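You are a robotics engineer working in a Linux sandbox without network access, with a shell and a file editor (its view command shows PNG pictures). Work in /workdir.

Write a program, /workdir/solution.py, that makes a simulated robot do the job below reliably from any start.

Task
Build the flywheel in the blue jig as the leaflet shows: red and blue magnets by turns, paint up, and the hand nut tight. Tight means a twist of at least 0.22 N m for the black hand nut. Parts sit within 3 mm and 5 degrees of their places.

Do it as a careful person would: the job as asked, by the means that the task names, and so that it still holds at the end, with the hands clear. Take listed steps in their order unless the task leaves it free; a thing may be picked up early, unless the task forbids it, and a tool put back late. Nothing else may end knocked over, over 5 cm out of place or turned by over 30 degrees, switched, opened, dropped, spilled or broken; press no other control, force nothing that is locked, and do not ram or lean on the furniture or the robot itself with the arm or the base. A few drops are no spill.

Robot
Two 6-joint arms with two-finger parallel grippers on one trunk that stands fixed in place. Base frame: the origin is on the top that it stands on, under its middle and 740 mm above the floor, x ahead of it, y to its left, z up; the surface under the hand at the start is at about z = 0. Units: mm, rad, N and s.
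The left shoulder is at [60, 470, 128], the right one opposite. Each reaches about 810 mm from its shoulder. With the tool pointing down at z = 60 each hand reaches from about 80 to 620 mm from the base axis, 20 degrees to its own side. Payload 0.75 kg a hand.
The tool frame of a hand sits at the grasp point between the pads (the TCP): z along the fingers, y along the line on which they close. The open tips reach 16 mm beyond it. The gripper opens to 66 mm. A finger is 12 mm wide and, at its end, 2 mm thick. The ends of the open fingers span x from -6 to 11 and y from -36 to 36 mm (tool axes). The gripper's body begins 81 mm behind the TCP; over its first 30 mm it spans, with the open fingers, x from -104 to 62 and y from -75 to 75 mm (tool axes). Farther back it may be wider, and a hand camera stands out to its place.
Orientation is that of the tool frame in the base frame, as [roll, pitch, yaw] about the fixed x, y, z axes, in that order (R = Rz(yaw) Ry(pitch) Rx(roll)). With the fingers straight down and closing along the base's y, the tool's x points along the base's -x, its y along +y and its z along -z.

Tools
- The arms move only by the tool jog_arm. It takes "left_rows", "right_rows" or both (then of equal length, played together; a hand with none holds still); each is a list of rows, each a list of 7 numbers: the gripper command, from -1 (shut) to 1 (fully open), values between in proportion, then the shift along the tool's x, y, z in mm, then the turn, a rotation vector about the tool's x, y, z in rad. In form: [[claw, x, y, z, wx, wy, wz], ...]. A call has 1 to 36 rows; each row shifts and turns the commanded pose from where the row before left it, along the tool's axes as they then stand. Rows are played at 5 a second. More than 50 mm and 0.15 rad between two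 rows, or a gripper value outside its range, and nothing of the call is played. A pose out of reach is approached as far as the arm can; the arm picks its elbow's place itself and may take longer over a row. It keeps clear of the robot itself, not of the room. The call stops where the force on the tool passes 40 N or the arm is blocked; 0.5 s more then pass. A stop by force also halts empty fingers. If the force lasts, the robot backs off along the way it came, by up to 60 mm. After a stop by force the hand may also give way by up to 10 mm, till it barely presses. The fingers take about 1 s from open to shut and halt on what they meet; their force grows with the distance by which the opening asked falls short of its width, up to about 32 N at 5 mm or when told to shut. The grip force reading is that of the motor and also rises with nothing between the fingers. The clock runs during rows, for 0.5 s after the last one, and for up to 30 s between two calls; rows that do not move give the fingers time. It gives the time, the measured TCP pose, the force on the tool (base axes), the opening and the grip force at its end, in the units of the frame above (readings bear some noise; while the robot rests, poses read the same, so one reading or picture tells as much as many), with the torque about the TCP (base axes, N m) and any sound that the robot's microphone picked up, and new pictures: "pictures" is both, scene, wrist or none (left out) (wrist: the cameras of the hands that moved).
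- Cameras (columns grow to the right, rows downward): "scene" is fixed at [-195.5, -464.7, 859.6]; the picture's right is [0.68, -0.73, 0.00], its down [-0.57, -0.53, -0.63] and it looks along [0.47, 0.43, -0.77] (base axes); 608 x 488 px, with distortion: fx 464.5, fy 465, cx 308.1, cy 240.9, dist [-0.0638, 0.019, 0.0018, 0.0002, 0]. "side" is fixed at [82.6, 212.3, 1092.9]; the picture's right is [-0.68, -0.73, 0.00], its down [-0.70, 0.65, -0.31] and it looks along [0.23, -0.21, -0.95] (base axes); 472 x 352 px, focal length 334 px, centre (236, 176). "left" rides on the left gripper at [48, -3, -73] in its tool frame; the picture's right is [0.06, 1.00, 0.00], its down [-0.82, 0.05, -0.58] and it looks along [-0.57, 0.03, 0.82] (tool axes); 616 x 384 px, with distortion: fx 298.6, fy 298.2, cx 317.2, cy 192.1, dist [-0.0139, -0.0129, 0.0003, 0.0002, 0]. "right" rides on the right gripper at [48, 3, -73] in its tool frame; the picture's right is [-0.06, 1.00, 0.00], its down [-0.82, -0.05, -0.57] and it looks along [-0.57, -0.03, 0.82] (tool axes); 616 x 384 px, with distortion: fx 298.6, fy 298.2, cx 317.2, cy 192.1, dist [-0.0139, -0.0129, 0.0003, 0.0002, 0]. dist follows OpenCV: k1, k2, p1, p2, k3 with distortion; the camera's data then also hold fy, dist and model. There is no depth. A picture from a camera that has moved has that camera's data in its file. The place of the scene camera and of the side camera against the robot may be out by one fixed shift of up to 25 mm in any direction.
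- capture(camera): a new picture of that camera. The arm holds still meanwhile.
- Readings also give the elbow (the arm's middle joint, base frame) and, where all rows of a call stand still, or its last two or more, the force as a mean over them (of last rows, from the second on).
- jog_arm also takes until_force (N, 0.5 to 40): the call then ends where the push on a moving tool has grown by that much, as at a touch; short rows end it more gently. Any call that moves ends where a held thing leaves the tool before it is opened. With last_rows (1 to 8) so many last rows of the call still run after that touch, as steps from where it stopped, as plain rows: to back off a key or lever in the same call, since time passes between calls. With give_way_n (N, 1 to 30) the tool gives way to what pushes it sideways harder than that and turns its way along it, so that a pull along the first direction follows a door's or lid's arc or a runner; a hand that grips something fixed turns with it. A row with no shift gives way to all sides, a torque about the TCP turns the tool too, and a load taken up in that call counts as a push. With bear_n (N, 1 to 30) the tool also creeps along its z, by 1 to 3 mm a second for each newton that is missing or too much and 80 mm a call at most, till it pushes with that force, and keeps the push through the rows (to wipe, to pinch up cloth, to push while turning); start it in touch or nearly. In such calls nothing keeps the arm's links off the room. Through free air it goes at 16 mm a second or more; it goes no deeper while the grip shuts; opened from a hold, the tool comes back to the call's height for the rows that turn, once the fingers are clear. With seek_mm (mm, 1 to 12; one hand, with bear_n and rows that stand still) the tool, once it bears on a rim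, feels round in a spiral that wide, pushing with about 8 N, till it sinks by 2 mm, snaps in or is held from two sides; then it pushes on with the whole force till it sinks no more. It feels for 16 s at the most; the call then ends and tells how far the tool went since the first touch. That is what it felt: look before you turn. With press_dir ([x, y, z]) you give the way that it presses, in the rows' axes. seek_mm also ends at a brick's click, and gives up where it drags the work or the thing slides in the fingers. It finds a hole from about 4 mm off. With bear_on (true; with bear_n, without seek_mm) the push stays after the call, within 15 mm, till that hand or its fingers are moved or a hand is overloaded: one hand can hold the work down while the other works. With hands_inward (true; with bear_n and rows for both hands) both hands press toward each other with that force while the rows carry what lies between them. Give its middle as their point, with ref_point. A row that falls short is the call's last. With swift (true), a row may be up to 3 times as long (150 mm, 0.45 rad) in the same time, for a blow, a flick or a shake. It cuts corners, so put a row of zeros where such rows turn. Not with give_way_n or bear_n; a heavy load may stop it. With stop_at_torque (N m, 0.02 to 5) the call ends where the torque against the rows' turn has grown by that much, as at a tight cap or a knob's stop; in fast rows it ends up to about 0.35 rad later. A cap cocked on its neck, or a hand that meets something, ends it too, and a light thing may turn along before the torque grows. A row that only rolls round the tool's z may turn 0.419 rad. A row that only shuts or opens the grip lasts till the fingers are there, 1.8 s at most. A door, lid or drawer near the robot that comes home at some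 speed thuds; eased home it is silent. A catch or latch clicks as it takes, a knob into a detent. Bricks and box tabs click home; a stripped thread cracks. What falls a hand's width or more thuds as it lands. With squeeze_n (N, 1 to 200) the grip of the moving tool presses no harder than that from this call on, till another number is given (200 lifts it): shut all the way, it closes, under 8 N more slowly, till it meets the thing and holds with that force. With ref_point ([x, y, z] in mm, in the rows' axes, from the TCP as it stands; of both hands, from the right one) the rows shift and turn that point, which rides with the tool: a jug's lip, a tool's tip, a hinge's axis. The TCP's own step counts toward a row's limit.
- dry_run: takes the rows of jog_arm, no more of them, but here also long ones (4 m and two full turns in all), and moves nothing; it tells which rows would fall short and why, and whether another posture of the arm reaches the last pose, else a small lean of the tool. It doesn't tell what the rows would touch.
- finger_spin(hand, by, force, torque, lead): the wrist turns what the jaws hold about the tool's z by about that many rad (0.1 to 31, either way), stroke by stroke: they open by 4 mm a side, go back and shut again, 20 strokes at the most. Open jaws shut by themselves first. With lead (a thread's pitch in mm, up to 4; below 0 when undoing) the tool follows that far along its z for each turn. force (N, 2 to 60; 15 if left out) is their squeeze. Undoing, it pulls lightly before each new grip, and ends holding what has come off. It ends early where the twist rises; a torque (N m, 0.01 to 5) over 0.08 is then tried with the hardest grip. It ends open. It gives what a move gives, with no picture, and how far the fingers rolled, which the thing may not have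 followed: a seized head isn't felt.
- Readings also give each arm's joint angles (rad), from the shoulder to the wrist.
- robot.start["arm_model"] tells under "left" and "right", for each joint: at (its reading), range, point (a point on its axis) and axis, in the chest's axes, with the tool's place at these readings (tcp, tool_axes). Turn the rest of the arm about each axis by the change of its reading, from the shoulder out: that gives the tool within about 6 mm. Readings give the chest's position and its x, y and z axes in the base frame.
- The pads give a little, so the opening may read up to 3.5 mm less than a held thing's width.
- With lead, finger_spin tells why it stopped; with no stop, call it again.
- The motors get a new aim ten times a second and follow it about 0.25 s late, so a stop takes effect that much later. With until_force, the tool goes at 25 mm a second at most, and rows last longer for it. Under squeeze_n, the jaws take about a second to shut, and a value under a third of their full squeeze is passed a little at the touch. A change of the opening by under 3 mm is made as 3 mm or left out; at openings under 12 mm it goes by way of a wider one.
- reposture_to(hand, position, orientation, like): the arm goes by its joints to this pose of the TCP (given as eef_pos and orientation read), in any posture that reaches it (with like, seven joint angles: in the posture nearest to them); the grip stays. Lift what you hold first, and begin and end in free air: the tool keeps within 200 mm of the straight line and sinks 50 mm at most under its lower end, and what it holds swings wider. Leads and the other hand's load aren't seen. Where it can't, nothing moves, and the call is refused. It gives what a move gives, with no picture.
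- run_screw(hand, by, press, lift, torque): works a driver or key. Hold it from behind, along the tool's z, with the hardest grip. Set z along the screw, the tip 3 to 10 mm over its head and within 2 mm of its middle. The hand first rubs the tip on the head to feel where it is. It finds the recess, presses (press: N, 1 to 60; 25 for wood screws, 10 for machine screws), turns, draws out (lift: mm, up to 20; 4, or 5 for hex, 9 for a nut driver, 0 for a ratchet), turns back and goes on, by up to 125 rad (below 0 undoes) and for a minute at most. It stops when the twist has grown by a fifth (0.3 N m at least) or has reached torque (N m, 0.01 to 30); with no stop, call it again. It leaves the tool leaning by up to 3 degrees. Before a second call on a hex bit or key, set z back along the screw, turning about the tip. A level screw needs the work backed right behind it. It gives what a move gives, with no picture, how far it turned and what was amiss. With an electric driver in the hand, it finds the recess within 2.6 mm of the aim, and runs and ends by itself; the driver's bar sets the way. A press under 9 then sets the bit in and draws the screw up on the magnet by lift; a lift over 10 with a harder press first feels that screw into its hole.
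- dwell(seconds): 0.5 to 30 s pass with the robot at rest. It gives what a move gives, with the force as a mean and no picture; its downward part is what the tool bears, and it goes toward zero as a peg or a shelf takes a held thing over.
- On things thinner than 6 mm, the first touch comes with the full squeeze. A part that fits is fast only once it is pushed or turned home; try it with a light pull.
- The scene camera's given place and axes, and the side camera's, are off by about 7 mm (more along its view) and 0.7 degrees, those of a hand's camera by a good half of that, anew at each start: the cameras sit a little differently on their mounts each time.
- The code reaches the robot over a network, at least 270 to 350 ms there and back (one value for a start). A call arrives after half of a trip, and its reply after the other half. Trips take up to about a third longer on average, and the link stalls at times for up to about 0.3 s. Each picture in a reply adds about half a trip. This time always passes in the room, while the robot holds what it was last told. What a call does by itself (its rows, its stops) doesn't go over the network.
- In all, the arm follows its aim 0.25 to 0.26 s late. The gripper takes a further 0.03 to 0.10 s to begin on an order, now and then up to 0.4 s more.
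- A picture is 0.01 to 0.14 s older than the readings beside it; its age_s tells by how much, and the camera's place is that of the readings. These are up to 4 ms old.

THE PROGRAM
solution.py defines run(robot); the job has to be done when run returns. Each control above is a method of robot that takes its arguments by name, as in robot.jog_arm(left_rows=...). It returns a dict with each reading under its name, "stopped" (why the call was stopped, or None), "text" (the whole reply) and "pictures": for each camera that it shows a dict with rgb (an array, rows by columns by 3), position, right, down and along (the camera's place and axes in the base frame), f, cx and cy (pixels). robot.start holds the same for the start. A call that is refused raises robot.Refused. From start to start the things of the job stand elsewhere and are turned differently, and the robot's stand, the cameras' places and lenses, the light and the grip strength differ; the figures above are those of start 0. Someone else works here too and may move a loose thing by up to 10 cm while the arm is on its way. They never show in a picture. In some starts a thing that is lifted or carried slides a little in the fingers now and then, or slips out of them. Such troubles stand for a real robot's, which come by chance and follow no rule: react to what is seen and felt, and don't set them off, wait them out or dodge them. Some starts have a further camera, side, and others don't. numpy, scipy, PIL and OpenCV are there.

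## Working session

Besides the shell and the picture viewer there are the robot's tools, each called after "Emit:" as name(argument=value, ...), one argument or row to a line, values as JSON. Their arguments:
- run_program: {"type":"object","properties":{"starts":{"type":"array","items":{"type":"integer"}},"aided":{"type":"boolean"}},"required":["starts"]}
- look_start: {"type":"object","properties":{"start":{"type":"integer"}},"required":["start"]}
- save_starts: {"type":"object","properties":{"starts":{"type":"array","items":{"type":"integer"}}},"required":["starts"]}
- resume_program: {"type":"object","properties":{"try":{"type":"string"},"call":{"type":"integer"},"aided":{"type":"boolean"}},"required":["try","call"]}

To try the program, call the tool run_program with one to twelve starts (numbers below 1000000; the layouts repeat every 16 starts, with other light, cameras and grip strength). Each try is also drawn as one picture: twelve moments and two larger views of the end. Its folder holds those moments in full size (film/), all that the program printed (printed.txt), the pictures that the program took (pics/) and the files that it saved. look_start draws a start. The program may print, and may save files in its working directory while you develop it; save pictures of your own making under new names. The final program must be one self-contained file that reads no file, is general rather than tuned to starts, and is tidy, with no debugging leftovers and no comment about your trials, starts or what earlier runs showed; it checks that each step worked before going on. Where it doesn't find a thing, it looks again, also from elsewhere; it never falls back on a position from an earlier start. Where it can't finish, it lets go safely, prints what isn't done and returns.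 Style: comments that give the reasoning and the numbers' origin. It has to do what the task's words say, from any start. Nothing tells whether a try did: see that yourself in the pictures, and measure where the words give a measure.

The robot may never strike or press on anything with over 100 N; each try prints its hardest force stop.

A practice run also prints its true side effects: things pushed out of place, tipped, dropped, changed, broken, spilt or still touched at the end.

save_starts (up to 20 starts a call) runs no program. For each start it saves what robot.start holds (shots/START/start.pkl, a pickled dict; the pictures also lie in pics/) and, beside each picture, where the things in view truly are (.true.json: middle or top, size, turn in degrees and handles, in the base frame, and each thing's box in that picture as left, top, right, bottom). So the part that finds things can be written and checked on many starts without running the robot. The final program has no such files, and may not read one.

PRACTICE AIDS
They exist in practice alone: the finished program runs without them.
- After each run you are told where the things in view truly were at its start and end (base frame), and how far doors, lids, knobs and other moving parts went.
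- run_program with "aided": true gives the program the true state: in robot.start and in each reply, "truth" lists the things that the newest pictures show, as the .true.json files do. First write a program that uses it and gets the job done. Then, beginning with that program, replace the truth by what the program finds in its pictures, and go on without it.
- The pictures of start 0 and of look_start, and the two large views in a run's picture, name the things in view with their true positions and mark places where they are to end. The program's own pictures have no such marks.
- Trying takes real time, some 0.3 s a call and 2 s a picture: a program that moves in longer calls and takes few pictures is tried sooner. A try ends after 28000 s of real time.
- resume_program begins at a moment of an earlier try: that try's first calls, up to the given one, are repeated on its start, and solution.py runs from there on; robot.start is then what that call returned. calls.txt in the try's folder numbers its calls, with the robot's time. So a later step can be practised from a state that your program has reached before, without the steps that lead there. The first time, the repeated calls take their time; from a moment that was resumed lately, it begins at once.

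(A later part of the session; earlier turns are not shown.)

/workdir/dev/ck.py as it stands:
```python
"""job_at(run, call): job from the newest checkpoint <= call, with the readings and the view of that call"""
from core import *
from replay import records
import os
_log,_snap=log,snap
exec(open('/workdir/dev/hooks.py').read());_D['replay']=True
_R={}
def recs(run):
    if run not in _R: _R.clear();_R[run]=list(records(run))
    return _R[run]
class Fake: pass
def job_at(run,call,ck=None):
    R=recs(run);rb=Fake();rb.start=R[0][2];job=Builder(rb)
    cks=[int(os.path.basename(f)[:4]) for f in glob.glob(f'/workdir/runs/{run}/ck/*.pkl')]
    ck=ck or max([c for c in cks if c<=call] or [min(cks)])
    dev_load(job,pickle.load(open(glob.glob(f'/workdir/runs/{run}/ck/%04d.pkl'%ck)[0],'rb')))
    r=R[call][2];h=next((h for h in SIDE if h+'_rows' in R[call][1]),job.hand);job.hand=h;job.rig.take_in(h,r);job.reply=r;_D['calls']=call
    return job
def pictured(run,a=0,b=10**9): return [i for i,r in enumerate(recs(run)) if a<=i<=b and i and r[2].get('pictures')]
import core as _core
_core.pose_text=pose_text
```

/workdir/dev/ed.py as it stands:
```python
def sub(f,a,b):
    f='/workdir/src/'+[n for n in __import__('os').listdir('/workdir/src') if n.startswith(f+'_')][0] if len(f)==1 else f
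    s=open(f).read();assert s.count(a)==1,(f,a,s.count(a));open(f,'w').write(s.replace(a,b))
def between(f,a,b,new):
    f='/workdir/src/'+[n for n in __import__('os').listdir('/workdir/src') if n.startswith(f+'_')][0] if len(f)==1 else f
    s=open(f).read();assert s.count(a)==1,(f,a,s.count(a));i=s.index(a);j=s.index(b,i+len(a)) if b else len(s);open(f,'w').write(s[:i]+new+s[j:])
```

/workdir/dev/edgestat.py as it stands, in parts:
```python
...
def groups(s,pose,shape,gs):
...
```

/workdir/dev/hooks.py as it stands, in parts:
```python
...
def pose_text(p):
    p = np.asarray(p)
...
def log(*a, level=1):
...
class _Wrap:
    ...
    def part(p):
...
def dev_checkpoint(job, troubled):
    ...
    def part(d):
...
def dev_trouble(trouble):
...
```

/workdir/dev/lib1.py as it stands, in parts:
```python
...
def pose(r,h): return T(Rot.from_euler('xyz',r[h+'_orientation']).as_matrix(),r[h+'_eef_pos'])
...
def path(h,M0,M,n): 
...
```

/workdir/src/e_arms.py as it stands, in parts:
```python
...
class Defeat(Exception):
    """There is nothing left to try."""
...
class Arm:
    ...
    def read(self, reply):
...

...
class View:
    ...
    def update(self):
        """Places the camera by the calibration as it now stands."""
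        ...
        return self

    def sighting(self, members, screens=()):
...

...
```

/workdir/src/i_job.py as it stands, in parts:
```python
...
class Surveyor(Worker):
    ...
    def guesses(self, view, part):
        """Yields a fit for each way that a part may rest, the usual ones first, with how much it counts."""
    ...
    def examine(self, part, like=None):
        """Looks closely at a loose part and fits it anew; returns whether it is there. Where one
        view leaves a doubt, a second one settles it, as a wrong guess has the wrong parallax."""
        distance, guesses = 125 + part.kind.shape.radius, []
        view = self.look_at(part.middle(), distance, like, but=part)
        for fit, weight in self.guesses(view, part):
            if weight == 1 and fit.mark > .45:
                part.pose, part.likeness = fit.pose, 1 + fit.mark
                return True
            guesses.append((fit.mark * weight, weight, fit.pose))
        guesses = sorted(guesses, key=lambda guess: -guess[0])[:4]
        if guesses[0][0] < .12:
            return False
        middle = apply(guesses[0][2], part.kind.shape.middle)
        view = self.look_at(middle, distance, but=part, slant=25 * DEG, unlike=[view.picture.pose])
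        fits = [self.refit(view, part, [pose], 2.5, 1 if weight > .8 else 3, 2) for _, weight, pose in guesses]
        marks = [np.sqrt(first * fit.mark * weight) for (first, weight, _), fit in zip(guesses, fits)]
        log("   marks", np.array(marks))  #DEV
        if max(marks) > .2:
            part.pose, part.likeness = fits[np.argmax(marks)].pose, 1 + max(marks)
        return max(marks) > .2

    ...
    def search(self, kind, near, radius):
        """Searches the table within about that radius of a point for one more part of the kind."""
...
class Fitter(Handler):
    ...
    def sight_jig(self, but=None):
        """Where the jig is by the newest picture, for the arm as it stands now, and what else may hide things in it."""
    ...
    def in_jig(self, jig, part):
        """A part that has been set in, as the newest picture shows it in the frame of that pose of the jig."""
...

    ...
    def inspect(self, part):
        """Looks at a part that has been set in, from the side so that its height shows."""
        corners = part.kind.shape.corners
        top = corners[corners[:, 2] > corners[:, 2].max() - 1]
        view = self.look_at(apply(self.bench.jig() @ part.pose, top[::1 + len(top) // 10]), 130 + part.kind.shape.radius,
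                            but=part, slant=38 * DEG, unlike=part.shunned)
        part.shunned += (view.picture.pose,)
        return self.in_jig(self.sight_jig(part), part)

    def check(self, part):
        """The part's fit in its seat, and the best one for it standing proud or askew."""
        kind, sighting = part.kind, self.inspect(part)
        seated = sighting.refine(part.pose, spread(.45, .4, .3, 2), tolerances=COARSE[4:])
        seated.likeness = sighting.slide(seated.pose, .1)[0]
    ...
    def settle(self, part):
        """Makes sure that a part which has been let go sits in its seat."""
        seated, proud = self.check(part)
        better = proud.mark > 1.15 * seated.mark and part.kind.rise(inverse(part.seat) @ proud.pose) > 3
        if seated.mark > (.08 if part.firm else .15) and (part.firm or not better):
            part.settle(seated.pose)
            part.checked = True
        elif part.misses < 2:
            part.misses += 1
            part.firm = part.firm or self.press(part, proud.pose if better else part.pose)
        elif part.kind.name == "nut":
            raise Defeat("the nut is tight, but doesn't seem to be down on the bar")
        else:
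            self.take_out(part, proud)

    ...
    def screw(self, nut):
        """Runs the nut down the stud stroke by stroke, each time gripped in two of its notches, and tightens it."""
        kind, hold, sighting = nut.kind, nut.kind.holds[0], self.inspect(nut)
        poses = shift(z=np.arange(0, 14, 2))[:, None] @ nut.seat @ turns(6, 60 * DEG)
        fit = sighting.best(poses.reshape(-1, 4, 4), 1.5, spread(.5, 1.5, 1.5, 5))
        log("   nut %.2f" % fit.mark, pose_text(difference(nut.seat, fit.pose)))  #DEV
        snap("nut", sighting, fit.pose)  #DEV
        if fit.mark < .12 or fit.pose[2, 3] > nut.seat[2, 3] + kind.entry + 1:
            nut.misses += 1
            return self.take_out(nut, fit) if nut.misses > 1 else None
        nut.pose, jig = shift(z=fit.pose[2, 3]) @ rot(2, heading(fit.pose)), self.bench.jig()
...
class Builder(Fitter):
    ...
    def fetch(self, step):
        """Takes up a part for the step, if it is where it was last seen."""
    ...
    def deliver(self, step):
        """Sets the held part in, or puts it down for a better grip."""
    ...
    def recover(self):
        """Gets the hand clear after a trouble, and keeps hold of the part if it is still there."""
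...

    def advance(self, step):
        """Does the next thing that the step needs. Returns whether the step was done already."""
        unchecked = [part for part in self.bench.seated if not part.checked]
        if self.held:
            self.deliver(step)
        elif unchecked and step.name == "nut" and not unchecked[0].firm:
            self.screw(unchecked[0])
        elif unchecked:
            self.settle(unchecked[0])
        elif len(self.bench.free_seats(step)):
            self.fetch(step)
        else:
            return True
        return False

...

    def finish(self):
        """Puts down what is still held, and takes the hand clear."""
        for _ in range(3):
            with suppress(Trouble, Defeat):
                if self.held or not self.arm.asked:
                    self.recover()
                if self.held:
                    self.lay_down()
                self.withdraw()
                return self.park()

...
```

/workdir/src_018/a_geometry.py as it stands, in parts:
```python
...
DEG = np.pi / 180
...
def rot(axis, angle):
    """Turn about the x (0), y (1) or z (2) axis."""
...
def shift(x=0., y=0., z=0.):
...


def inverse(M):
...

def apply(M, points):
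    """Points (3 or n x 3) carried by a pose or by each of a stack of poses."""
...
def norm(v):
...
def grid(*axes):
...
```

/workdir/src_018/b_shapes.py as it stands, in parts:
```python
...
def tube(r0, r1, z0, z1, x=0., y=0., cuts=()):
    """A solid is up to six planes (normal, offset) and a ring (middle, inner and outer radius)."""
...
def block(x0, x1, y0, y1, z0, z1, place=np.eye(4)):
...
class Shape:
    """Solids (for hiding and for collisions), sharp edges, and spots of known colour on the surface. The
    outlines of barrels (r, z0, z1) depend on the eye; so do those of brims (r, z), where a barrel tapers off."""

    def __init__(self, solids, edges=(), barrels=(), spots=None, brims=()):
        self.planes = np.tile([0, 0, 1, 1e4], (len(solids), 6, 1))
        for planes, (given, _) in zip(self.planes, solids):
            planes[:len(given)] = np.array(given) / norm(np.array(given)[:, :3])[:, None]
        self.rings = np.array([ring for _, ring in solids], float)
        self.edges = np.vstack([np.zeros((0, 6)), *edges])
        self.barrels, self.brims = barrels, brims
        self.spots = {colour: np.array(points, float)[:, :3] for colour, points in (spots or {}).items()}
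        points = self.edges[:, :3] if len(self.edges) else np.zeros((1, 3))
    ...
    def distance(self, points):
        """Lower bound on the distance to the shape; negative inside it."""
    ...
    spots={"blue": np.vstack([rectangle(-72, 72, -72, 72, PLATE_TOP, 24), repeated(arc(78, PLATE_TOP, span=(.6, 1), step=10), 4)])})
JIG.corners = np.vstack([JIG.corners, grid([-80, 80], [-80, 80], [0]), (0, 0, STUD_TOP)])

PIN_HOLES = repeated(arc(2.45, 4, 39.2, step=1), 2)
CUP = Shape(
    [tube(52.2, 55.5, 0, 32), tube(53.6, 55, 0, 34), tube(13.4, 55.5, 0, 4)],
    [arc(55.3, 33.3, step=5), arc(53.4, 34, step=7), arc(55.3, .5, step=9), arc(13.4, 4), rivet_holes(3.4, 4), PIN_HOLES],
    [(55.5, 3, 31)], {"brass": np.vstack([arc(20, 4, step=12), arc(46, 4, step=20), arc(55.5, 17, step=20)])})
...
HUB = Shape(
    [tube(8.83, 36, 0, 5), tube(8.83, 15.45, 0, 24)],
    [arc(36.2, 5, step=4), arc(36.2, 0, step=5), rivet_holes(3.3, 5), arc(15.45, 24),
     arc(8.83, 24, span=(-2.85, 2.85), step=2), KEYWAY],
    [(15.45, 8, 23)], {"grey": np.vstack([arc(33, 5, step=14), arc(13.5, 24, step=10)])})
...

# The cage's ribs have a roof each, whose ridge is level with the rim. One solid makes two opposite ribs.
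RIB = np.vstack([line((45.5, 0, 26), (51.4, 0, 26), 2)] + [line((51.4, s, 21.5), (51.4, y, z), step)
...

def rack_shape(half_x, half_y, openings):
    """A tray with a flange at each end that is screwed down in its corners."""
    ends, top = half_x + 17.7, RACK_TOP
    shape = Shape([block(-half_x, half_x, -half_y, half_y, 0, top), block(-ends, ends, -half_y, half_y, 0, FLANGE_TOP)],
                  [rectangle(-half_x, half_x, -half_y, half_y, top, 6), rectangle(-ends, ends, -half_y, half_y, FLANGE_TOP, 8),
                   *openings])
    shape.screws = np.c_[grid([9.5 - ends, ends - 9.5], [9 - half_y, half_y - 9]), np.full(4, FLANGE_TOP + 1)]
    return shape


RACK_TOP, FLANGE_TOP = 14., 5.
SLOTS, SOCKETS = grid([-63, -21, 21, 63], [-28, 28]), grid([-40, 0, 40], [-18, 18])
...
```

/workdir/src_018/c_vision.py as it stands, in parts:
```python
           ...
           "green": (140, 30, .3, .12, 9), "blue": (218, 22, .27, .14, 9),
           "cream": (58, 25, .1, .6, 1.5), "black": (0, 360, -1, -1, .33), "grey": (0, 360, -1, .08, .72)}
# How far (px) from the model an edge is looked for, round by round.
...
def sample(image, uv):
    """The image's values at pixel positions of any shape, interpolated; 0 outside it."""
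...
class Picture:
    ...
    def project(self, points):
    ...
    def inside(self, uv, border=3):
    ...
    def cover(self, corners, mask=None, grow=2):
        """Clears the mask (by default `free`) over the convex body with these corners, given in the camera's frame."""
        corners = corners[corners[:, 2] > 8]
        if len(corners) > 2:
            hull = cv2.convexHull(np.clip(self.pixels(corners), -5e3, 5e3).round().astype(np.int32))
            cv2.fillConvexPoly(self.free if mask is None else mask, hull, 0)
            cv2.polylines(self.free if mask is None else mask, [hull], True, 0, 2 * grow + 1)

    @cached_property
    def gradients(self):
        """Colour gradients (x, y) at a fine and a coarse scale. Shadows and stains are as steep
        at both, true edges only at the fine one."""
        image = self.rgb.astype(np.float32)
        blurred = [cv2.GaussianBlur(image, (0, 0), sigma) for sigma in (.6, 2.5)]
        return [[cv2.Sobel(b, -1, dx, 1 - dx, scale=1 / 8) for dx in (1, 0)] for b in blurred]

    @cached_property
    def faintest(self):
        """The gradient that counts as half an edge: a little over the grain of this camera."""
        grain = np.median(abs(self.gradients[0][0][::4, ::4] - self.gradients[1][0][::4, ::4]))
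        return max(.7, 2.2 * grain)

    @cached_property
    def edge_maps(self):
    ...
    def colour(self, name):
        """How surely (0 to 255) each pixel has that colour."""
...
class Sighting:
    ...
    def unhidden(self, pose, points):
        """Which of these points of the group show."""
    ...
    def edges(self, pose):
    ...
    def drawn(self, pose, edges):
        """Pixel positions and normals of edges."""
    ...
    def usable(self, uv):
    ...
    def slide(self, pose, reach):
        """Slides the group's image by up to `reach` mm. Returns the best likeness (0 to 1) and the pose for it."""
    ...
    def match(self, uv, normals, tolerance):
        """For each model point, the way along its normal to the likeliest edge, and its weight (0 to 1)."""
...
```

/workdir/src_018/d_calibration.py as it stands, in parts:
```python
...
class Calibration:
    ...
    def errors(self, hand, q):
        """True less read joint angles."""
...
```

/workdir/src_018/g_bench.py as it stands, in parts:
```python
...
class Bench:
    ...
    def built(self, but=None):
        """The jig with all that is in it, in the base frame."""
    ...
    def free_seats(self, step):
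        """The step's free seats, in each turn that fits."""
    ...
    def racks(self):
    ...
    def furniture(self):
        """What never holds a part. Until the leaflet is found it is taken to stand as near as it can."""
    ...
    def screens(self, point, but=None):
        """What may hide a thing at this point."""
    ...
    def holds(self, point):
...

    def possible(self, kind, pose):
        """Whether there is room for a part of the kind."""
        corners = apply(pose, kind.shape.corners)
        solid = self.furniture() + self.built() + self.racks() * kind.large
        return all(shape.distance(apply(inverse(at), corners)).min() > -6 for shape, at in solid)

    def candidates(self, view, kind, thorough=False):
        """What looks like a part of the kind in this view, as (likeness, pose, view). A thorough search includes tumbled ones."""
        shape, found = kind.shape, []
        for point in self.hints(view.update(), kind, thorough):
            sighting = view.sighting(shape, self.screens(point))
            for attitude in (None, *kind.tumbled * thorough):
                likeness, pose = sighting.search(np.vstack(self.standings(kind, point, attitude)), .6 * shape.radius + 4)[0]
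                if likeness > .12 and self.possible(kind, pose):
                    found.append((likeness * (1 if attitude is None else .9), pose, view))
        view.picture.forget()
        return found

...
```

View /tmp/m.png

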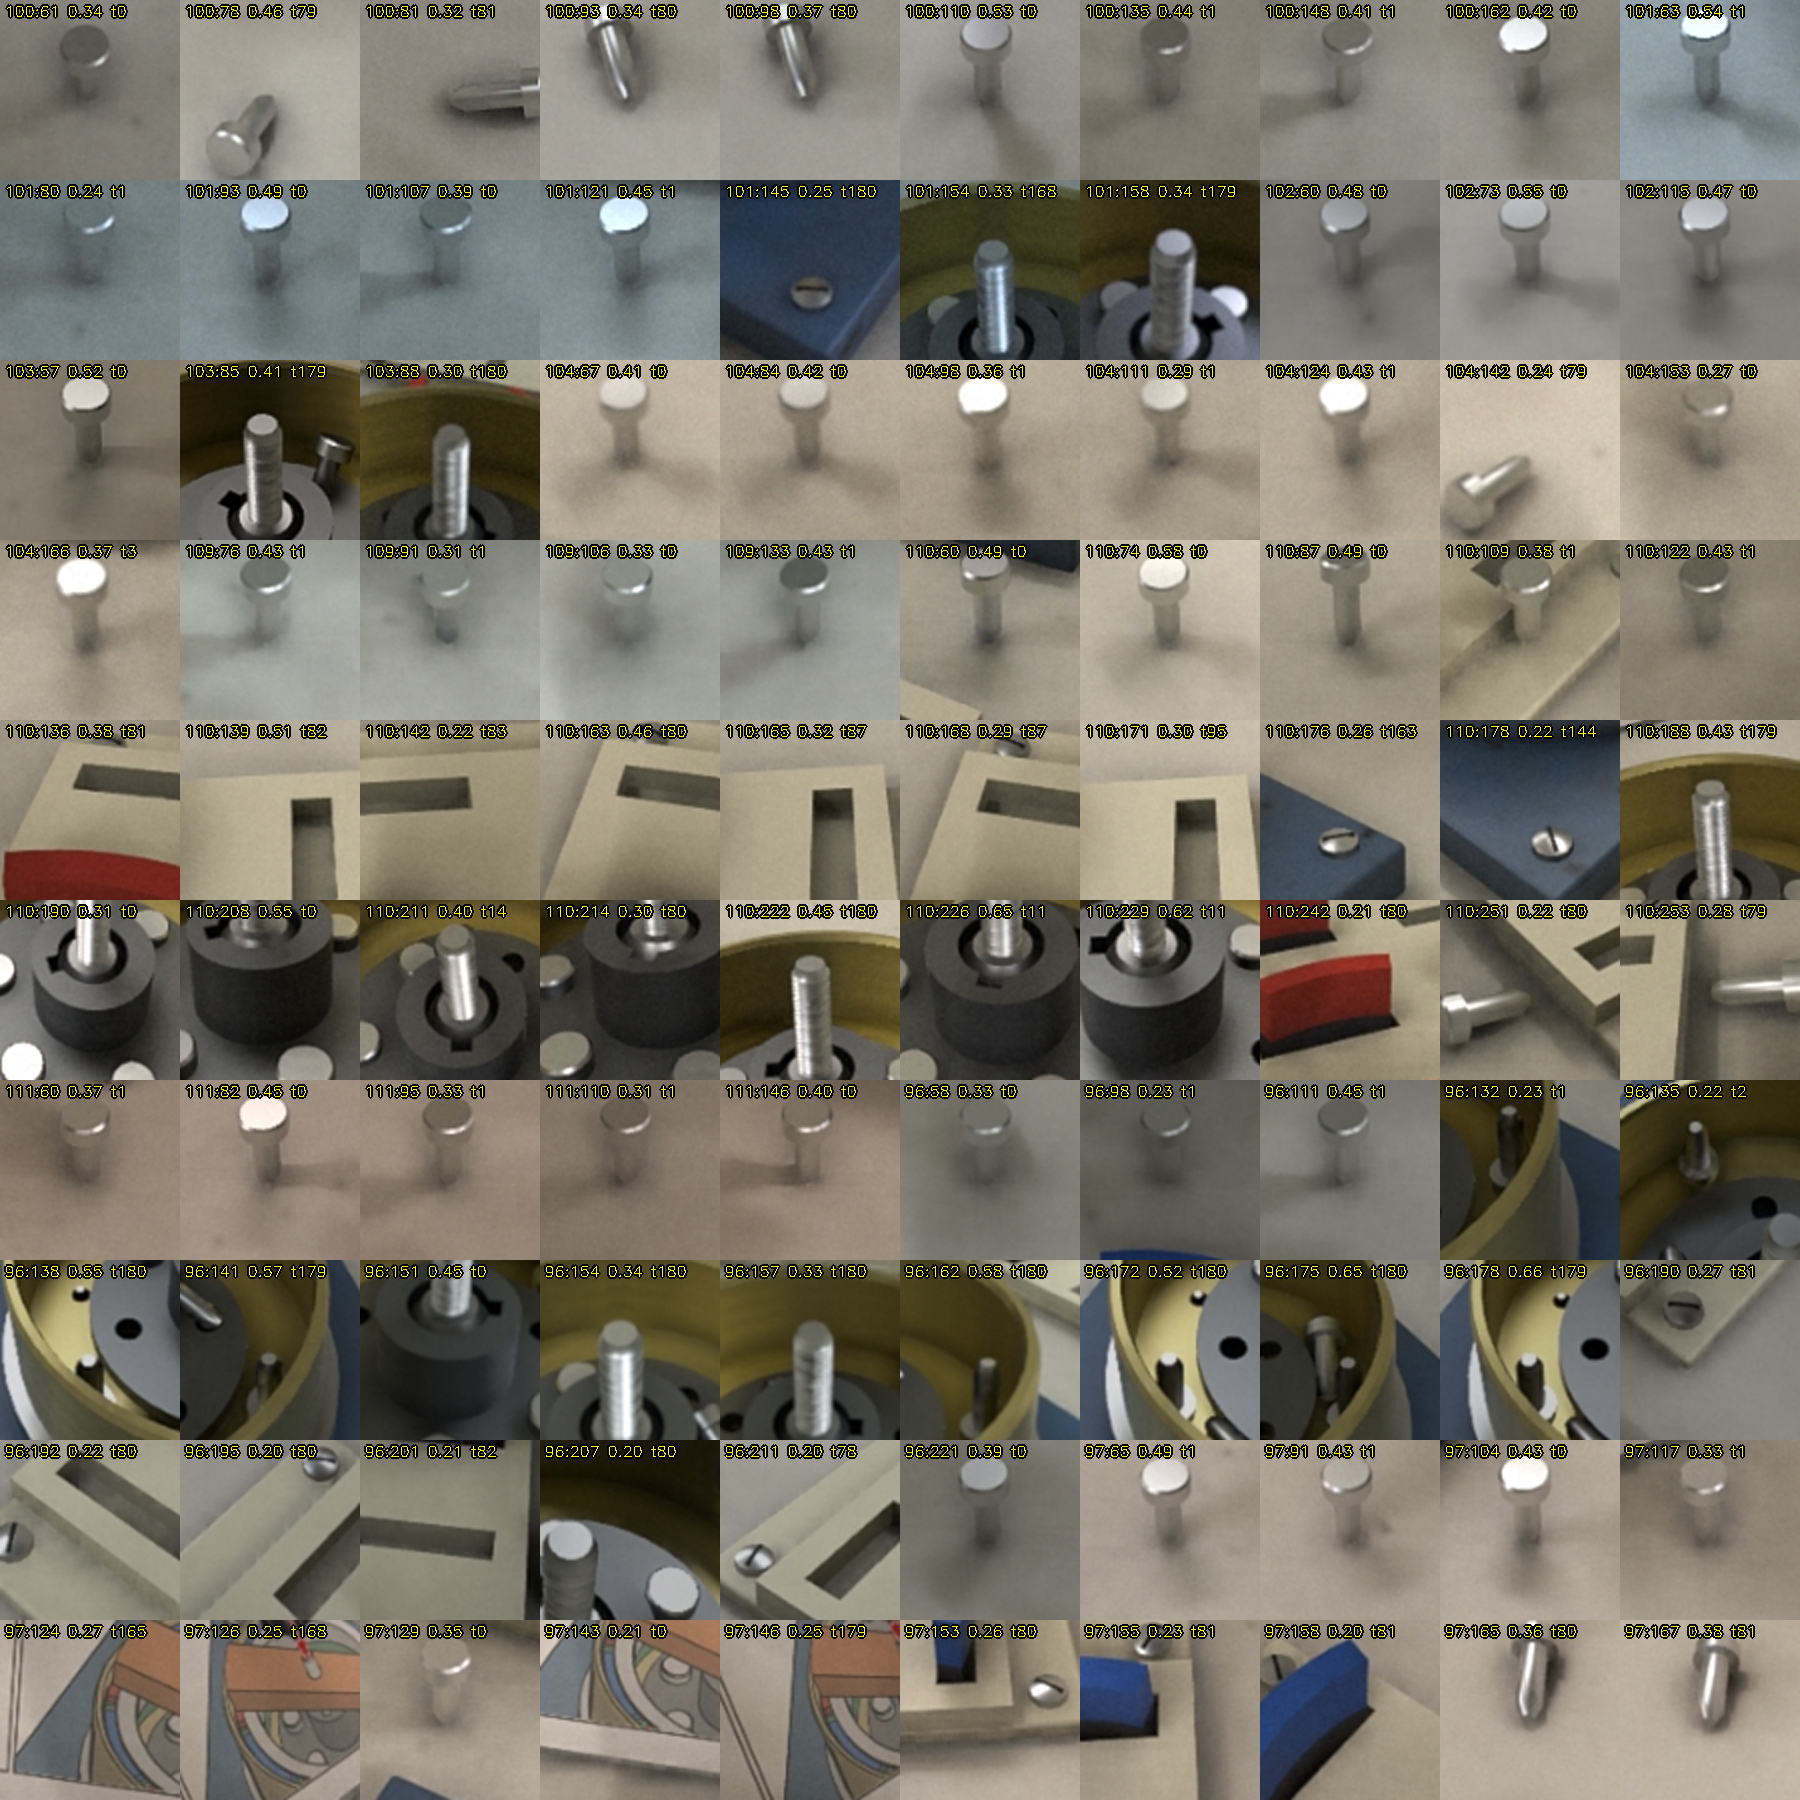

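```bash
cd /workdir/dev; export OMP_NUM_THREADS=1; python3 - <<'E'
from ed import *
sub('b','''    @cached_property
    def filled(self):''','''    @cached_property
    def core(self):
        """Points all through its inside."""
        points = grid(*(np.arange(low + .7, high, self.radius / 9) for low, high in zip(self.corners.min(0), self.corners.max(0))))
        return points[self.distance(points) < -.5]

    @cached_property
    def filled(self):''')
sub('b','''def rack_shape(half_x, half_y, openings):
    """A tray with a flange at each end that is screwed down in its corners."""
''','''def rack_shape(half_x, half_y, openings):
    """A tray with a flange at each end that is screwed down in its corners. Its hollows are 2.5 mm too wide, for errors."""
''')
sub('b','''FLANGE_TOP + 1)]
    return shape
''','''FLANGE_TOP + 1)]
    boxes = [np.c_[edges[:, :2].min(0) - 2.5, edges[:, :2].max(0) + 2.5] for edges in openings]
    shape.hollows = Shape([block(*box.ravel(), 0, top) for box in boxes])
    return shape
''')
sub('b','''(0, 0, STUD_TOP)])
''','''(0, 0, STUD_TOP)])
JIG.screws = grid([-71, 71], [-71, 71], [PLATE_TOP + 1])
''')
between('g','    def possible(self, kind, pose):','    def candidates(','''    def possible(self, kind, pose, but=None):
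        """Whether there is room for a part of the kind, and something to rest on. This tells
        a small part from the stud, a screw, the corner of another part or a drawing in the leaflet."""
        corners = apply(pose, kind.shape.corners)
        if kind.large:
            solid = self.furniture() + self.built() + self.racks()
            return all(shape.distance(apply(inverse(at), corners)).min() > -6 for shape, at in solid)
        core, gap = apply(pose, kind.shape.core), corners[:, 2].min()
        taken, top = np.zeros(len(core), bool), apply(pose, kind.shape.middle)
        for shape, at in self.screens(top, but):
            local = apply(inverse(at), core)
            taken |= (shape.distance(local) < 0) & (shape.hollows.distance(local) > 0 if shape.hollows else True)
            taken |= (norm(local[:, None] - shape.screws) < 6).any(1)
            gap = min(gap, shape.distance(apply(inverse(at), corners)).min())
        log("     overlap %.2f gap %.1f" % (taken.mean(), gap), level=2)  #DEV
        self.dev = taken.mean(), gap  #DEV
        return taken.mean() < .25 and gap < 4

''')
sub('b','''    outlines of barrels (r, z0, z1) depend on the eye; so do those of brims (r, z), where a barrel tapers off."""
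''','''    outlines of barrels (r, z0, z1) depend on the eye; so do those of brims (r, z), where a barrel tapers off."""
    screws, hollows = np.zeros((0, 3)), None  # of the jig and the racks
''')
sub('c','''"grey": (0, 360, -1, .08, .72)}''','''"grey": (0, 360, -1, .08, .72),
           "steel": (0, 360, -1, .2, 9)}''')
E
cat > rivset.py <<'E'
from ck import *
import re
out=[]
for run in sorted(glob.glob('/workdir/runs/018_*')):
    nm=os.path.basename(run);lines=open(run+'/out.txt').read().split('\n');R=recs(nm)
    for i,l in enumerate(lines):
        m=re.match(r'(\d+) \d+    marks \[(.*)\]',l)
        if m and 'fit rivet' in lines[i-1]:
            marks=np.array(m[2].split(),float);k=marks.argmax();j=i-len(marks)+k;mark=marks.max()
        elif re.match(r'\d+ \d+    plan cost',l) and 'fit rivet' in lines[i-1]: j=i-1;mark=float(lines[j].split()[4]);k=-1
        else: continue
        if mark<.2: continue
        n=int(lines[j].split()[0]);f=re.search(r'\((\S+) (\S+) (\S+) t(\S+) h(\S+)\) \[(.*)\]',lines[j]);x,y,z,t,h=map(float,f.groups()[:5])
        job=job_at(nm,n);v=job.rig.view.update();kind=KINDS['rivet']
        cands=[shift(x,y,z)@rot(2,a*DEG)@rot(1,t*DEG) for a in (range(0,360,6) if t>3 else [0])]
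        near=[p for p in job.bench.loose if p.kind is kind and norm(p.pose[:2,3]-(x,y))<30];but=min(near,key=lambda p:norm(p.pose[:2,3]-(x,y)),default=None)
        s=v.sighting(RIVET,job.bench.screens(np.array([x,y,z]),but));pose=max(cands,key=lambda p:s.slide(p,.1)[0]);mid=apply(pose,RIVET.middle)
        ok=job.bench.possible(kind,pose,but)
        T=[t for t in R[n][2].get('truth',[]) if 'rivet' in t['name'] and 'rack' not in t['name']];d=min([norm(np.array(t['centre'])-mid) for t in T],default=99)
        pts=np.vstack([arc(3,22,step=3)[:,:3],arc(3,17.5,step=3)[:,:3]]+[arc(3,z,step=3)[:,:3] for z in (6,10,14)]);pts=pts[s.unhidden(pose,pts)]
        uv=v.picture.project(apply(pose,pts));st=sample(v.picture.colour('steel'),uv).mean()/255 if len(pts) else -1
        out.append((nm[9:],n,k,mark,t,d,ok,*job.bench.dev,st))
pickle.dump(out,open('/tmp/riv.pkl','wb'))
real=[o for o in out if o[5]<7];print(len(real),'real; rejected:');[print('   %s:%d k%d mark %.2f t%.0f d%.0f %s ov %.2f gap %.1f steel %.2f'%o) for o in real if not o[6] or o[9]<.7]
false=[o for o in out if o[5]>=7];print(len(false),'false; accepted:');[print('   %s:%d k%d mark %.2f t%.0f d%.0f %s ov %.2f gap %.1f steel %.2f'%o) for o in false if o[6]]
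E
python3 rivset.py
```

```text
94 real; rejected:
   100:162 k2 mark 0.42 t0 d7 True ov 0.00 gap 0.5 steel 0.63
   102:99 k-1 mark 0.73 t0 d6 True ov 0.00 gap -0.1 steel 0.66
   103:57 k0 mark 0.52 t0 d3 True ov 0.00 gap 0.8 steel 0.62
   104:98 k2 mark 0.36 t1 d4 True ov 0.00 gap 0.7 steel 0.57
   104:124 k2 mark 0.43 t1 d2 True ov 0.00 gap 1.2 steel 0.57
   104:166 k0 mark 0.37 t3 d3 True ov 0.00 gap 0.5 steel 0.57
   110:96 k-1 mark 0.60 t0 d4 True ov 0.00 gap 0.4 steel 0.58
   110:265 k-1 mark 0.51 t0 d4 True ov 0.00 gap 0.1 steel 0.45
   111:82 k2 mark 0.45 t0 d4 True ov 0.00 gap 1.4 steel 0.63
   111:132 k-1 mark 0.62 t0 d1 True ov 0.00 gap 0.5 steel 0.50
   96:138 k0 mark 0.55 t180 d5 True ov 0.00 gap -0.5 steel 0.67
   96:164 k-1 mark 0.51 t0 d5 True ov 0.16 gap -1.4 steel 0.11
   96:172 k0 mark 0.52 t180 d5 False ov 0.51 gap -0.3 steel 0.70
   96:175 k0 mark 0.65 t180 d5 True ov 0.00 gap -0.6 steel 0.57
   96:178 k0 mark 0.66 t179 d5 False ov 0.43 gap -0.2 steel 0.75
   96:221 k2 mark 0.39 t0 d5 True ov 0.00 gap -0.1 steel 0.70
   97:65 k2 mark 0.49 t1 d3 True ov 0.00 gap -1.0 steel 0.69
   97:104 k2 mark 0.43 t0 d4 True ov 0.00 gap -0.6 steel 0.65
   98:126 k3 mark 0.27 t79 d4 False ov 0.52 gap -2.4 steel 0.94
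68 false; accepted:
   101:63 k0 mark 0.54 t1 d7 True ov 0.00 gap 0.5 steel 0.83
   110:142 k0 mark 0.22 t83 d81 True ov 0.18 gap -6.4 steel 1.00
   110:165 k0 mark 0.32 t87 d104 True ov 0.17 gap -5.8 steel 0.82
   110:168 k0 mark 0.29 t87 d108 True ov 0.23 gap -5.9 steel -1.00
   110:171 k0 mark 0.30 t95 d103 True ov 0.21 gap -3.7 steel 0.96
   110:188 k0 mark 0.43 t179 d44 True ov 0.06 gap -2.5 steel 0.51
   110:211 k2 mark 0.40 t14 d14 True ov 0.13 gap -1.5 steel 1.00
   96:132 k1 mark 0.23 t1 d11 True ov 0.12 gap -1.6 steel 0.21
   96:195 k0 mark 0.20 t80 d137 True ov 0.00 gap 0.7 steel 1.00
   96:201 k0 mark 0.21 t82 d181 True ov 0.03 gap -1.6 steel 1.00
   96:211 k3 mark 0.20 t78 d178 True ov 0.17 gap -6.9 steel -1.00
   97:143 k3 mark 0.21 t0 d97 True ov 0.17 gap -0.7 steel 0.79
   99:142 k0 mark 0.23 t1 d233 True ov 0.00 gap 0.7 steel 1.00
   99:201 k-1 mark 0.51 t0 d13 True ov 0.19 gap -1.9 steel 1.00
```

```bash
cd /workdir/dev; export OMP_NUM_THREADS=1; grep -n "def rivet_holes" -A3 ../src/b_shapes.py; python3 - <<'E'
from ed import *
sub('c','''"grey": (0, 360, -1, .08, .72),
           "steel": (0, 360, -1, .2, 9)}''','''"grey": (0, 360, -1, .08, .72)}''')
sub('b','''# The cage's ribs have a roof each''','''JIG.hollows = CUP.hollows = HUB.hollows = Shape([tube(0, 5.5, -9, 40, x, y) for x, y in apply(rot(2, np.arange(30, 360, 60) * DEG), (27, 0, 0))[:, :2]])

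# The cage's ribs have a roof each''')
sub('b','''    screws, hollows = np.zeros((0, 3)), None  # of the jig and the racks
''','''    screws, hollows = np.zeros((0, 3)), None  # the screws' heads, and the holes that the solids leave out
''')
between('g','        core, gap = apply(pose, kind.shape.core)','        log("     overlap','''        core, gap = apply(pose, kind.shape.core), corners[:, 2].min()
        taken, sure = np.zeros(len(core), bool), [(p.kind.shape, p.pose) for p in self.loose if p is not but and p.likeness > .45]
        for shape, at in self.furniture() + self.built() + self.racks() + sure:
            if norm(apply(at, shape.middle) - core[0]) < shape.bound + 50:
                local = apply(inverse(at), core)
                taken |= (shape.distance(local) < 0) & (shape.hollows.distance(local) > 0 if shape.hollows else True)
                taken |= (norm(local[:, None] - shape.screws) < 6).any(1)
                gap = min(gap, shape.distance(apply(inverse(at), corners)).min())
''')
sub('g','taken.mean() < .25 and gap < 4','taken.mean() < .15 and gap < 4')
E
sed -i "s/st=sample.*/st=1/" rivset.py; cat >> rivset.py <<'E'
print('real ov',np.sort([o[7] for o in real])[-12:],'gap',np.sort([o[8] for o in real])[-6:])
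E
python3 rivset.py
```

```text
124:def rivet_holes(r, z):
125-    return repeated(arc(r, z, 27, step=1.8), 6, 30 * DEG)
126-
127-
94 real; rejected:
   96:164 k-1 mark 0.51 t0 d5 False ov 0.16 gap -1.4 steel 1.00
   96:172 k0 mark 0.52 t180 d5 False ov 0.51 gap -0.3 steel 1.00
   96:178 k0 mark 0.66 t179 d5 False ov 0.43 gap -0.2 steel 1.00
   98:126 k3 mark 0.27 t79 d4 False ov 0.52 gap -2.4 steel 1.00
68 false; accepted:
   101:63 k0 mark 0.54 t1 d7 True ov 0.00 gap 0.5 steel 1.00
   110:188 k0 mark 0.43 t179 d44 True ov 0.06 gap -2.5 steel 1.00
   110:211 k2 mark 0.40 t14 d14 True ov 0.13 gap -1.5 steel 1.00
   96:132 k1 mark 0.23 t1 d11 True ov 0.12 gap -1.6 steel 1.00
   96:195 k0 mark 0.20 t80 d137 True ov 0.00 gap 0.7 steel 1.00
   96:201 k0 mark 0.21 t82 d181 True ov 0.03 gap -1.6 steel 1.00
   99:142 k0 mark 0.23 t1 d233 True ov 0.00 gap 0.7 steel 1.00
   99:201 k-1 mark 0.51 t0 d13 True ov 0.14 gap -1.9 steel 1.00
real ov [0.   0.   0.   0.   0.   0.   0.04 0.11 0.16 0.43 0.51 0.52] gap [0.89 0.99 1.02 1.08 1.18 1.39]
```

```bash
cd /workdir/dev; export OMP_NUM_THREADS=1; python3 - <<'E'
from ed import *
sub('i','''            if weight == 1 and fit.mark > .45:
''','''            if not self.bench.possible(part.kind, fit.pose, part):
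                continue
            if weight == 1 and fit.mark > .45:
''')
sub('i','''        if guesses[0][0] < .12:
''','''        if not guesses or guesses[0][0] < .12:
''')
E
cat > revstat.py <<'E'
from ck import *
import re
rows=[]
for run in sorted(glob.glob('/workdir/runs/018_*')):
    nm=os.path.basename(run);lines=open(run+'/out.txt').read().split('\n');R=recs(nm)
    for l in lines:
        m=re.match(r'(\d+) \d+    check seated',l)
        if not m: continue
        n=int(m[1]);job=job_at(nm,n);b=job.bench;P=[p for p in b.seated if p.checked and not p.kind.large and p.kind.name!='nut']
        if not P: continue
        jig=job.sight_jig()
        for p in P:
            s=job.in_jig(jig,p);E=s.edges(p.pose);k=s.usable(s.drawn(p.pose,E)[0]).sum()
            if k<15: continue
            like=s.slide(p.pose,1.2)[0];at=apply(b.jig()@p.pose,p.kind.shape.middle)
            T=[t for t in R[n][2].get('truth',[]) if p.kind.name in t['name'] and 'rack' not in t['name']];d=min([norm(np.array(t['centre'])-at) for t in T],default=99)
            rows.append((nm[9:],n,p.kind.name,k,like,d))
pickle.dump(rows,open('/tmp/rev.pkl','wb'))
for kind in ('rivet','magnet'):
    A=np.array([r[3:] for r in rows if kind in r[2]]);print(kind,len(A),np.percentile(A[:,1],[0,1,2,5,10,25,50]))
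    print(' '.join('%s:%d(%d) %.2f d%.0f,'%(r[0],r[1],r[3],r[4],r[5]) for r in sorted((r for r in rows if kind in r[2]),key=lambda r:r[4])[:40]))
E
python3 revstat.py
```

```text
rivet 555 [0.06 0.14 0.22 0.35 0.63 0.69 0.76]
100:341(24) 0.06 d16, 97:291(41) 0.08 d21, 97:332(42) 0.09 d23, 100:312(23) 0.09 d12, 97:373(42) 0.11 d24, 100:312(46) 0.12 d16, 100:298(42) 0.16 d15, 100:298(47) 0.18 d14, 97:413(42) 0.18 d24, 96:232(46) 0.20 d23, 97:141(47) 0.20 d19, 97:204(46) 0.22 d19, 97:418(46) 0.23 d24, 97:379(46) 0.24 d24, 100:312(42) 0.24 d19, 97:296(46) 0.24 d21, 97:338(46) 0.25 d23, 97:343(47) 0.25 d23, 110:390(42) 0.26 d17, 96:232(47) 0.26 d18, 97:423(47) 0.27 d24, 97:385(47) 0.28 d24, 96:123(46) 0.28 d12, 97:302(46) 0.28 d21, 96:123(47) 0.29 d24, 100:298(47) 0.31 d22, 100:341(46) 0.31 d19, 100:341(46) 0.35 d12, 97:302(46) 0.36 d3, 97:385(46) 0.37 d3, 97:379(47) 0.37 d2, 97:379(47) 0.38 d3, 97:338(47) 0.42 d3, 97:338(47) 0.42 d2, 100:356(18) 0.44 d24, 97:296(47) 0.45 d3, 97:343(46) 0.46 d3, 97:418(47) 0.47 d3, 97:89(19) 0.52 d3, 97:296(47) 0.53 d2,
magnet 197 [0.14 0.17 0.17 0.19 0.31 0.51 0.61]
100:356(18) 0.14 d4, 104:321(17) 0.15 d1, 100:341(16) 0.17 d4, 104:321(17) 0.17 d2, 100:460(17) 0.17 d4, 104:321(17) 0.18 d2, 100:341(16) 0.19 d5, 104:336(16) 0.19 d2, 104:418(16) 0.19 d2, 104:321(16) 0.19 d1, 100:460(17) 0.19 d4, 104:418(19) 0.19 d3, 100:460(16) 0.20 d4, 100:341(15) 0.20 d4, 104:418(18) 0.20 d2, 100:341(20) 0.21 d4, 104:336(17) 0.23 d1, 104:418(15) 0.28 d64, 104:251(29) 0.29 d2, 110:353(15) 0.29 d4, 111:237(16) 0.32 d3, 100:263(17) 0.34 d2, 98:204(25) 0.36 d5, 104:265(18) 0.37 d2, 109:247(43) 0.39 d1, 102:202(40) 0.41 d6, 104:265(39) 0.42 d4, 98:231(26) 0.43 d5, 98:217(23) 0.43 d5, 100:298(17) 0.44 d5, 98:257(40) 0.44 d5, 111:463(31) 0.45 d5, 104:205(37) 0.45 d3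, 104:251(42) 0.46 d3, 109:191(38) 0.46 d1, 110:303(37) 0.46 d4, 98:217(51) 0.47 d6, 98:243(22) 0.47 d5, 110:378(38) 0.47 d3, 104:236(28) 0.48 d2,
```

```bash
cd /workdir/dev; export OMP_NUM_THREADS=1; cat > ckstat.py <<'E'
from ck import *
import re,collections
rows=collections.defaultdict(list)
for run in sorted(glob.glob('/workdir/runs/'+sys.argv[1])):
    nm=os.path.basename(run);lines=open(run+'/out.txt').read().split('\n');R=recs(nm)
    for l in lines:
        m=re.match(r'(\d+) \d+    check seated (\S+) = (\S+) (\S+), .* proud (\S+) = \S+ \S+ \[\S+ \S+ (\S+)\|',l)
        if not m: continue
        n=int(m[1]);job=job_at(nm,n-1,ck=max(c for c in [int(os.path.basename(f)[:4]) for f in glob.glob(run+'/ck/*.pkl')] if c<n));b=job.bench
        p=next((p for p in b.seated if not p.checked),None)
        if not p: continue
        at=apply(b.jig()@p.pose,p.kind.shape.middle);key=p.kind.name.split()[-1]
        T=[t for t in R[n][2].get('truth',[]) if key in t['name'] and 'rack' not in t['name']];t=min(T,key=lambda t:norm(np.array(t['centre'])-at),default=None)
        good=None if t is None else (norm((np.array(t['centre'])-at)[:2])<9 and abs(t['centre'][2]-dict(cup=47,hub=46,rivet=33,cage=47,magnet=48,liner=53.5,bar=68,nut=85)[key])<2)
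        rows[key,good].append((float(m[2]),float(m[5]),float(m[6]),nm[9:],n))
for k in sorted(rows,key=str):
    A=sorted(rows[k],reverse=not k[1]);print(k,len(A),' '.join('%.2f/%.2f@%.0f'%a[:3]+('(%s:%d)'%a[3:] if not k[1] else '') for a in A[:9]))
E
python3 ckstat.py '018_*'
```

```text
('bar', None) 2 0.52/0.52@1(100:356) 0.50/0.52@2(104:336)
('cage', False) 12 0.20/0.44@6(97:291) 0.19/0.43@6(97:413) 0.19/0.34@6(97:343) 0.17/0.43@7(97:373) 0.17/0.33@7(97:385) 0.16/0.45@7(97:423) 0.16/0.42@7(97:332) 0.15/0.32@5(97:302) 0.13/0.35@6(97:418)
('cage', True) 7 0.26/0.26@1 0.32/0.32@2 0.41/0.43@1 0.43/0.43@1 0.45/0.44@1 0.45/0.46@1 0.46/0.47@1
('cup', True) 12 0.34/0.33@1 0.34/0.34@0 0.35/0.35@-0 0.35/0.35@0 0.39/0.39@1 0.40/0.40@1 0.40/0.40@1 0.42/0.42@0 0.47/0.48@1
('hub', True) 12 0.20/0.20@0 0.43/0.44@0 0.51/0.51@-0 0.57/0.56@0 0.60/0.60@0 0.61/0.61@-0 0.67/0.65@0 0.68/0.67@0 0.69/0.69@0
('liner', None) 2 0.65/0.66@1(104:321) 0.65/0.65@1(100:341)
('magnet', True) 45 0.26/0.29@2 0.28/0.39@3 0.29/0.42@2 0.31/0.36@3 0.32/0.33@3 0.32/0.34@4 0.33/0.22@4 0.33/0.45@3 0.33/0.48@3
('magnet', np.False_) 6 0.63/0.66@2(111:437) 0.57/0.62@2(110:365) 0.57/0.47@4(98:243) 0.49/0.49@3(100:327) 0.48/0.57@2(104:307) 0.47/0.50@4(109:309)
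('nut', None) 2 0.23/0.22@0(100:460) 0.22/0.22@0(104:418)
('rivet', False) 3 0.11/0.16@13(103:73) 0.10/0.13@9(103:78) 0.06/0.18@3(103:68)
('rivet', True) 65 0.34/0.39@2 0.35/0.35@2 0.35/0.40@2 0.38/0.37@2 0.38/0.49@2 0.39/0.40@2 0.39/0.41@2 0.39/0.47@3 0.40/0.45@2
```

```bash
cd /workdir/dev; export OMP_NUM_THREADS=1; python3 - <<'E'
from ed import *
sub('i','''        """Looks at a part that has been set in, from the side so that its height shows."""''','''        """Looks at a part that has been set in, from the side so that its height shows. Returns the jig's pose."""''')
sub('i','''        return self.in_jig(self.sight_jig(part), part)

    def check(self, part):
        """The part's fit in its seat, and the best one for it standing proud or askew."""
        kind, sighting = part.kind, self.inspect(part)
''','''        return self.sight_jig(part)

    def review(self, jig):
        """A jolt can throw a small part out again, so one that the newest picture doesn't bear out is checked anew."""
        for part in self.bench.seated:
            if part.checked and part.kind.tumbled:
                sighting = self.in_jig(jig, part)
                shown = sighting.usable(sighting.drawn(part.pose, sighting.edges(part.pose))[0]).sum()
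                if shown > 22 and sighting.slide(part.pose, 1.2)[0] < .33:
                    log("REVIEW", part.kind.name, pose_text(part.seat), "%d %.2f" % (shown, sighting.slide(part.pose, 1.2)[0]))  #DEV
                    part.checked, part.firm, part.misses = False, False, 0

    def check(self, part):
        """The part's fit in its seat, and the best one for it standing proud or askew."""
        kind, jig = part.kind, self.inspect(part)
        if len(part.shunned) == 1:
            self.review(jig)
        sighting = self.in_jig(jig, part)
''')
sub('i','''kind, hold, sighting = nut.kind, nut.kind.holds[0], self.inspect(nut)''','''kind, hold, sighting = nut.kind, nut.kind.holds[0], self.in_jig(self.inspect(nut), nut)''')
sub('i','''        if seated.mark > (.08 if part.firm else .15) and (part.firm or not better):''','''        # An empty hole passes for a rivet with up to 0.12. The larger parts' edges are fainter, but they can be felt.
        least = .2 if part.kind.tumbled else .08 if part.firm else .15
        if seated.mark > least and (part.firm or not better):''')
between('i','    def advance(self, step):','    def finish(self):','''    def next_step(self):
        """The held part's step, else the first that is unfinished, else None."""
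        busy = [self.held] if self.held else [part for part in self.bench.seated if not part.checked]
        return next((step for step in STEPS if any(part.kind.name == step.name for part in busy)
                     or not self.held and len(self.bench.free_seats(step))), None)

    def advance(self, step):
        """Does the next thing that the step needs."""
        unchecked = next((part for part in self.bench.seated if not part.checked), None)
        if self.held:
            self.deliver(step)
        elif unchecked is None:
            self.fetch(step)
        elif unchecked.kind.name == "nut" and not unchecked.firm:
            self.screw(unchecked)
        else:
            self.settle(unchecked)

    def build(self):
        # A part that goes in at once takes three rounds: to fetch, deliver and check it.
        rounds, troubled = {step.name: 10 * len(step.seats) + 20 for step in STEPS}, False
        while step := self.next_step():
            rounds[step.name] -= 1
            if rounds[step.name] < 0:
                raise Defeat(f"the {step.name} couldn't be set in")
            dev_checkpoint(self, troubled)  #DEV
            try:
                if troubled:
                    troubled = False
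                    self.recover()
                else:
                    self.advance(step)
            except Trouble as trouble:  #DEV
                dev_trouble(trouble)  #DEV
                troubled = True  #DEV
            except Trouble:
                troubled = True
            except (ValueError, IndexError, TypeError, AttributeError, KeyError, NameError, np.linalg.LinAlgError):  #DEV
                dev_trouble("CRASH " + traceback.format_exc())  #DEV
                troubled = True  #DEV

''')
E
cat plantest.py
```

```text
from off import *
exec(open('hooks.py').read().split('def log')[0])
for s in map(int,sys.argv[1:]):
  d,rig,b,views=setup(s);t=time.time()
  for kind in KINDS.values(): b.scan(views,kind,COUNT.get(kind.name,1))
  print('  scan %.0f s'%(time.time()-t),' '.join('%s %.2f'%(p.kind.name[:3],p.likeness) for p in b.loose))
  pickle.dump((rig.calibration.__dict__,list(b.fixtures),b.leaflet,[(p.kind.name,p.pose,p.likeness) for p in b.loose],truths(d)),open(f'/workdir/dev/bench{s}.pkl','wb'))
```

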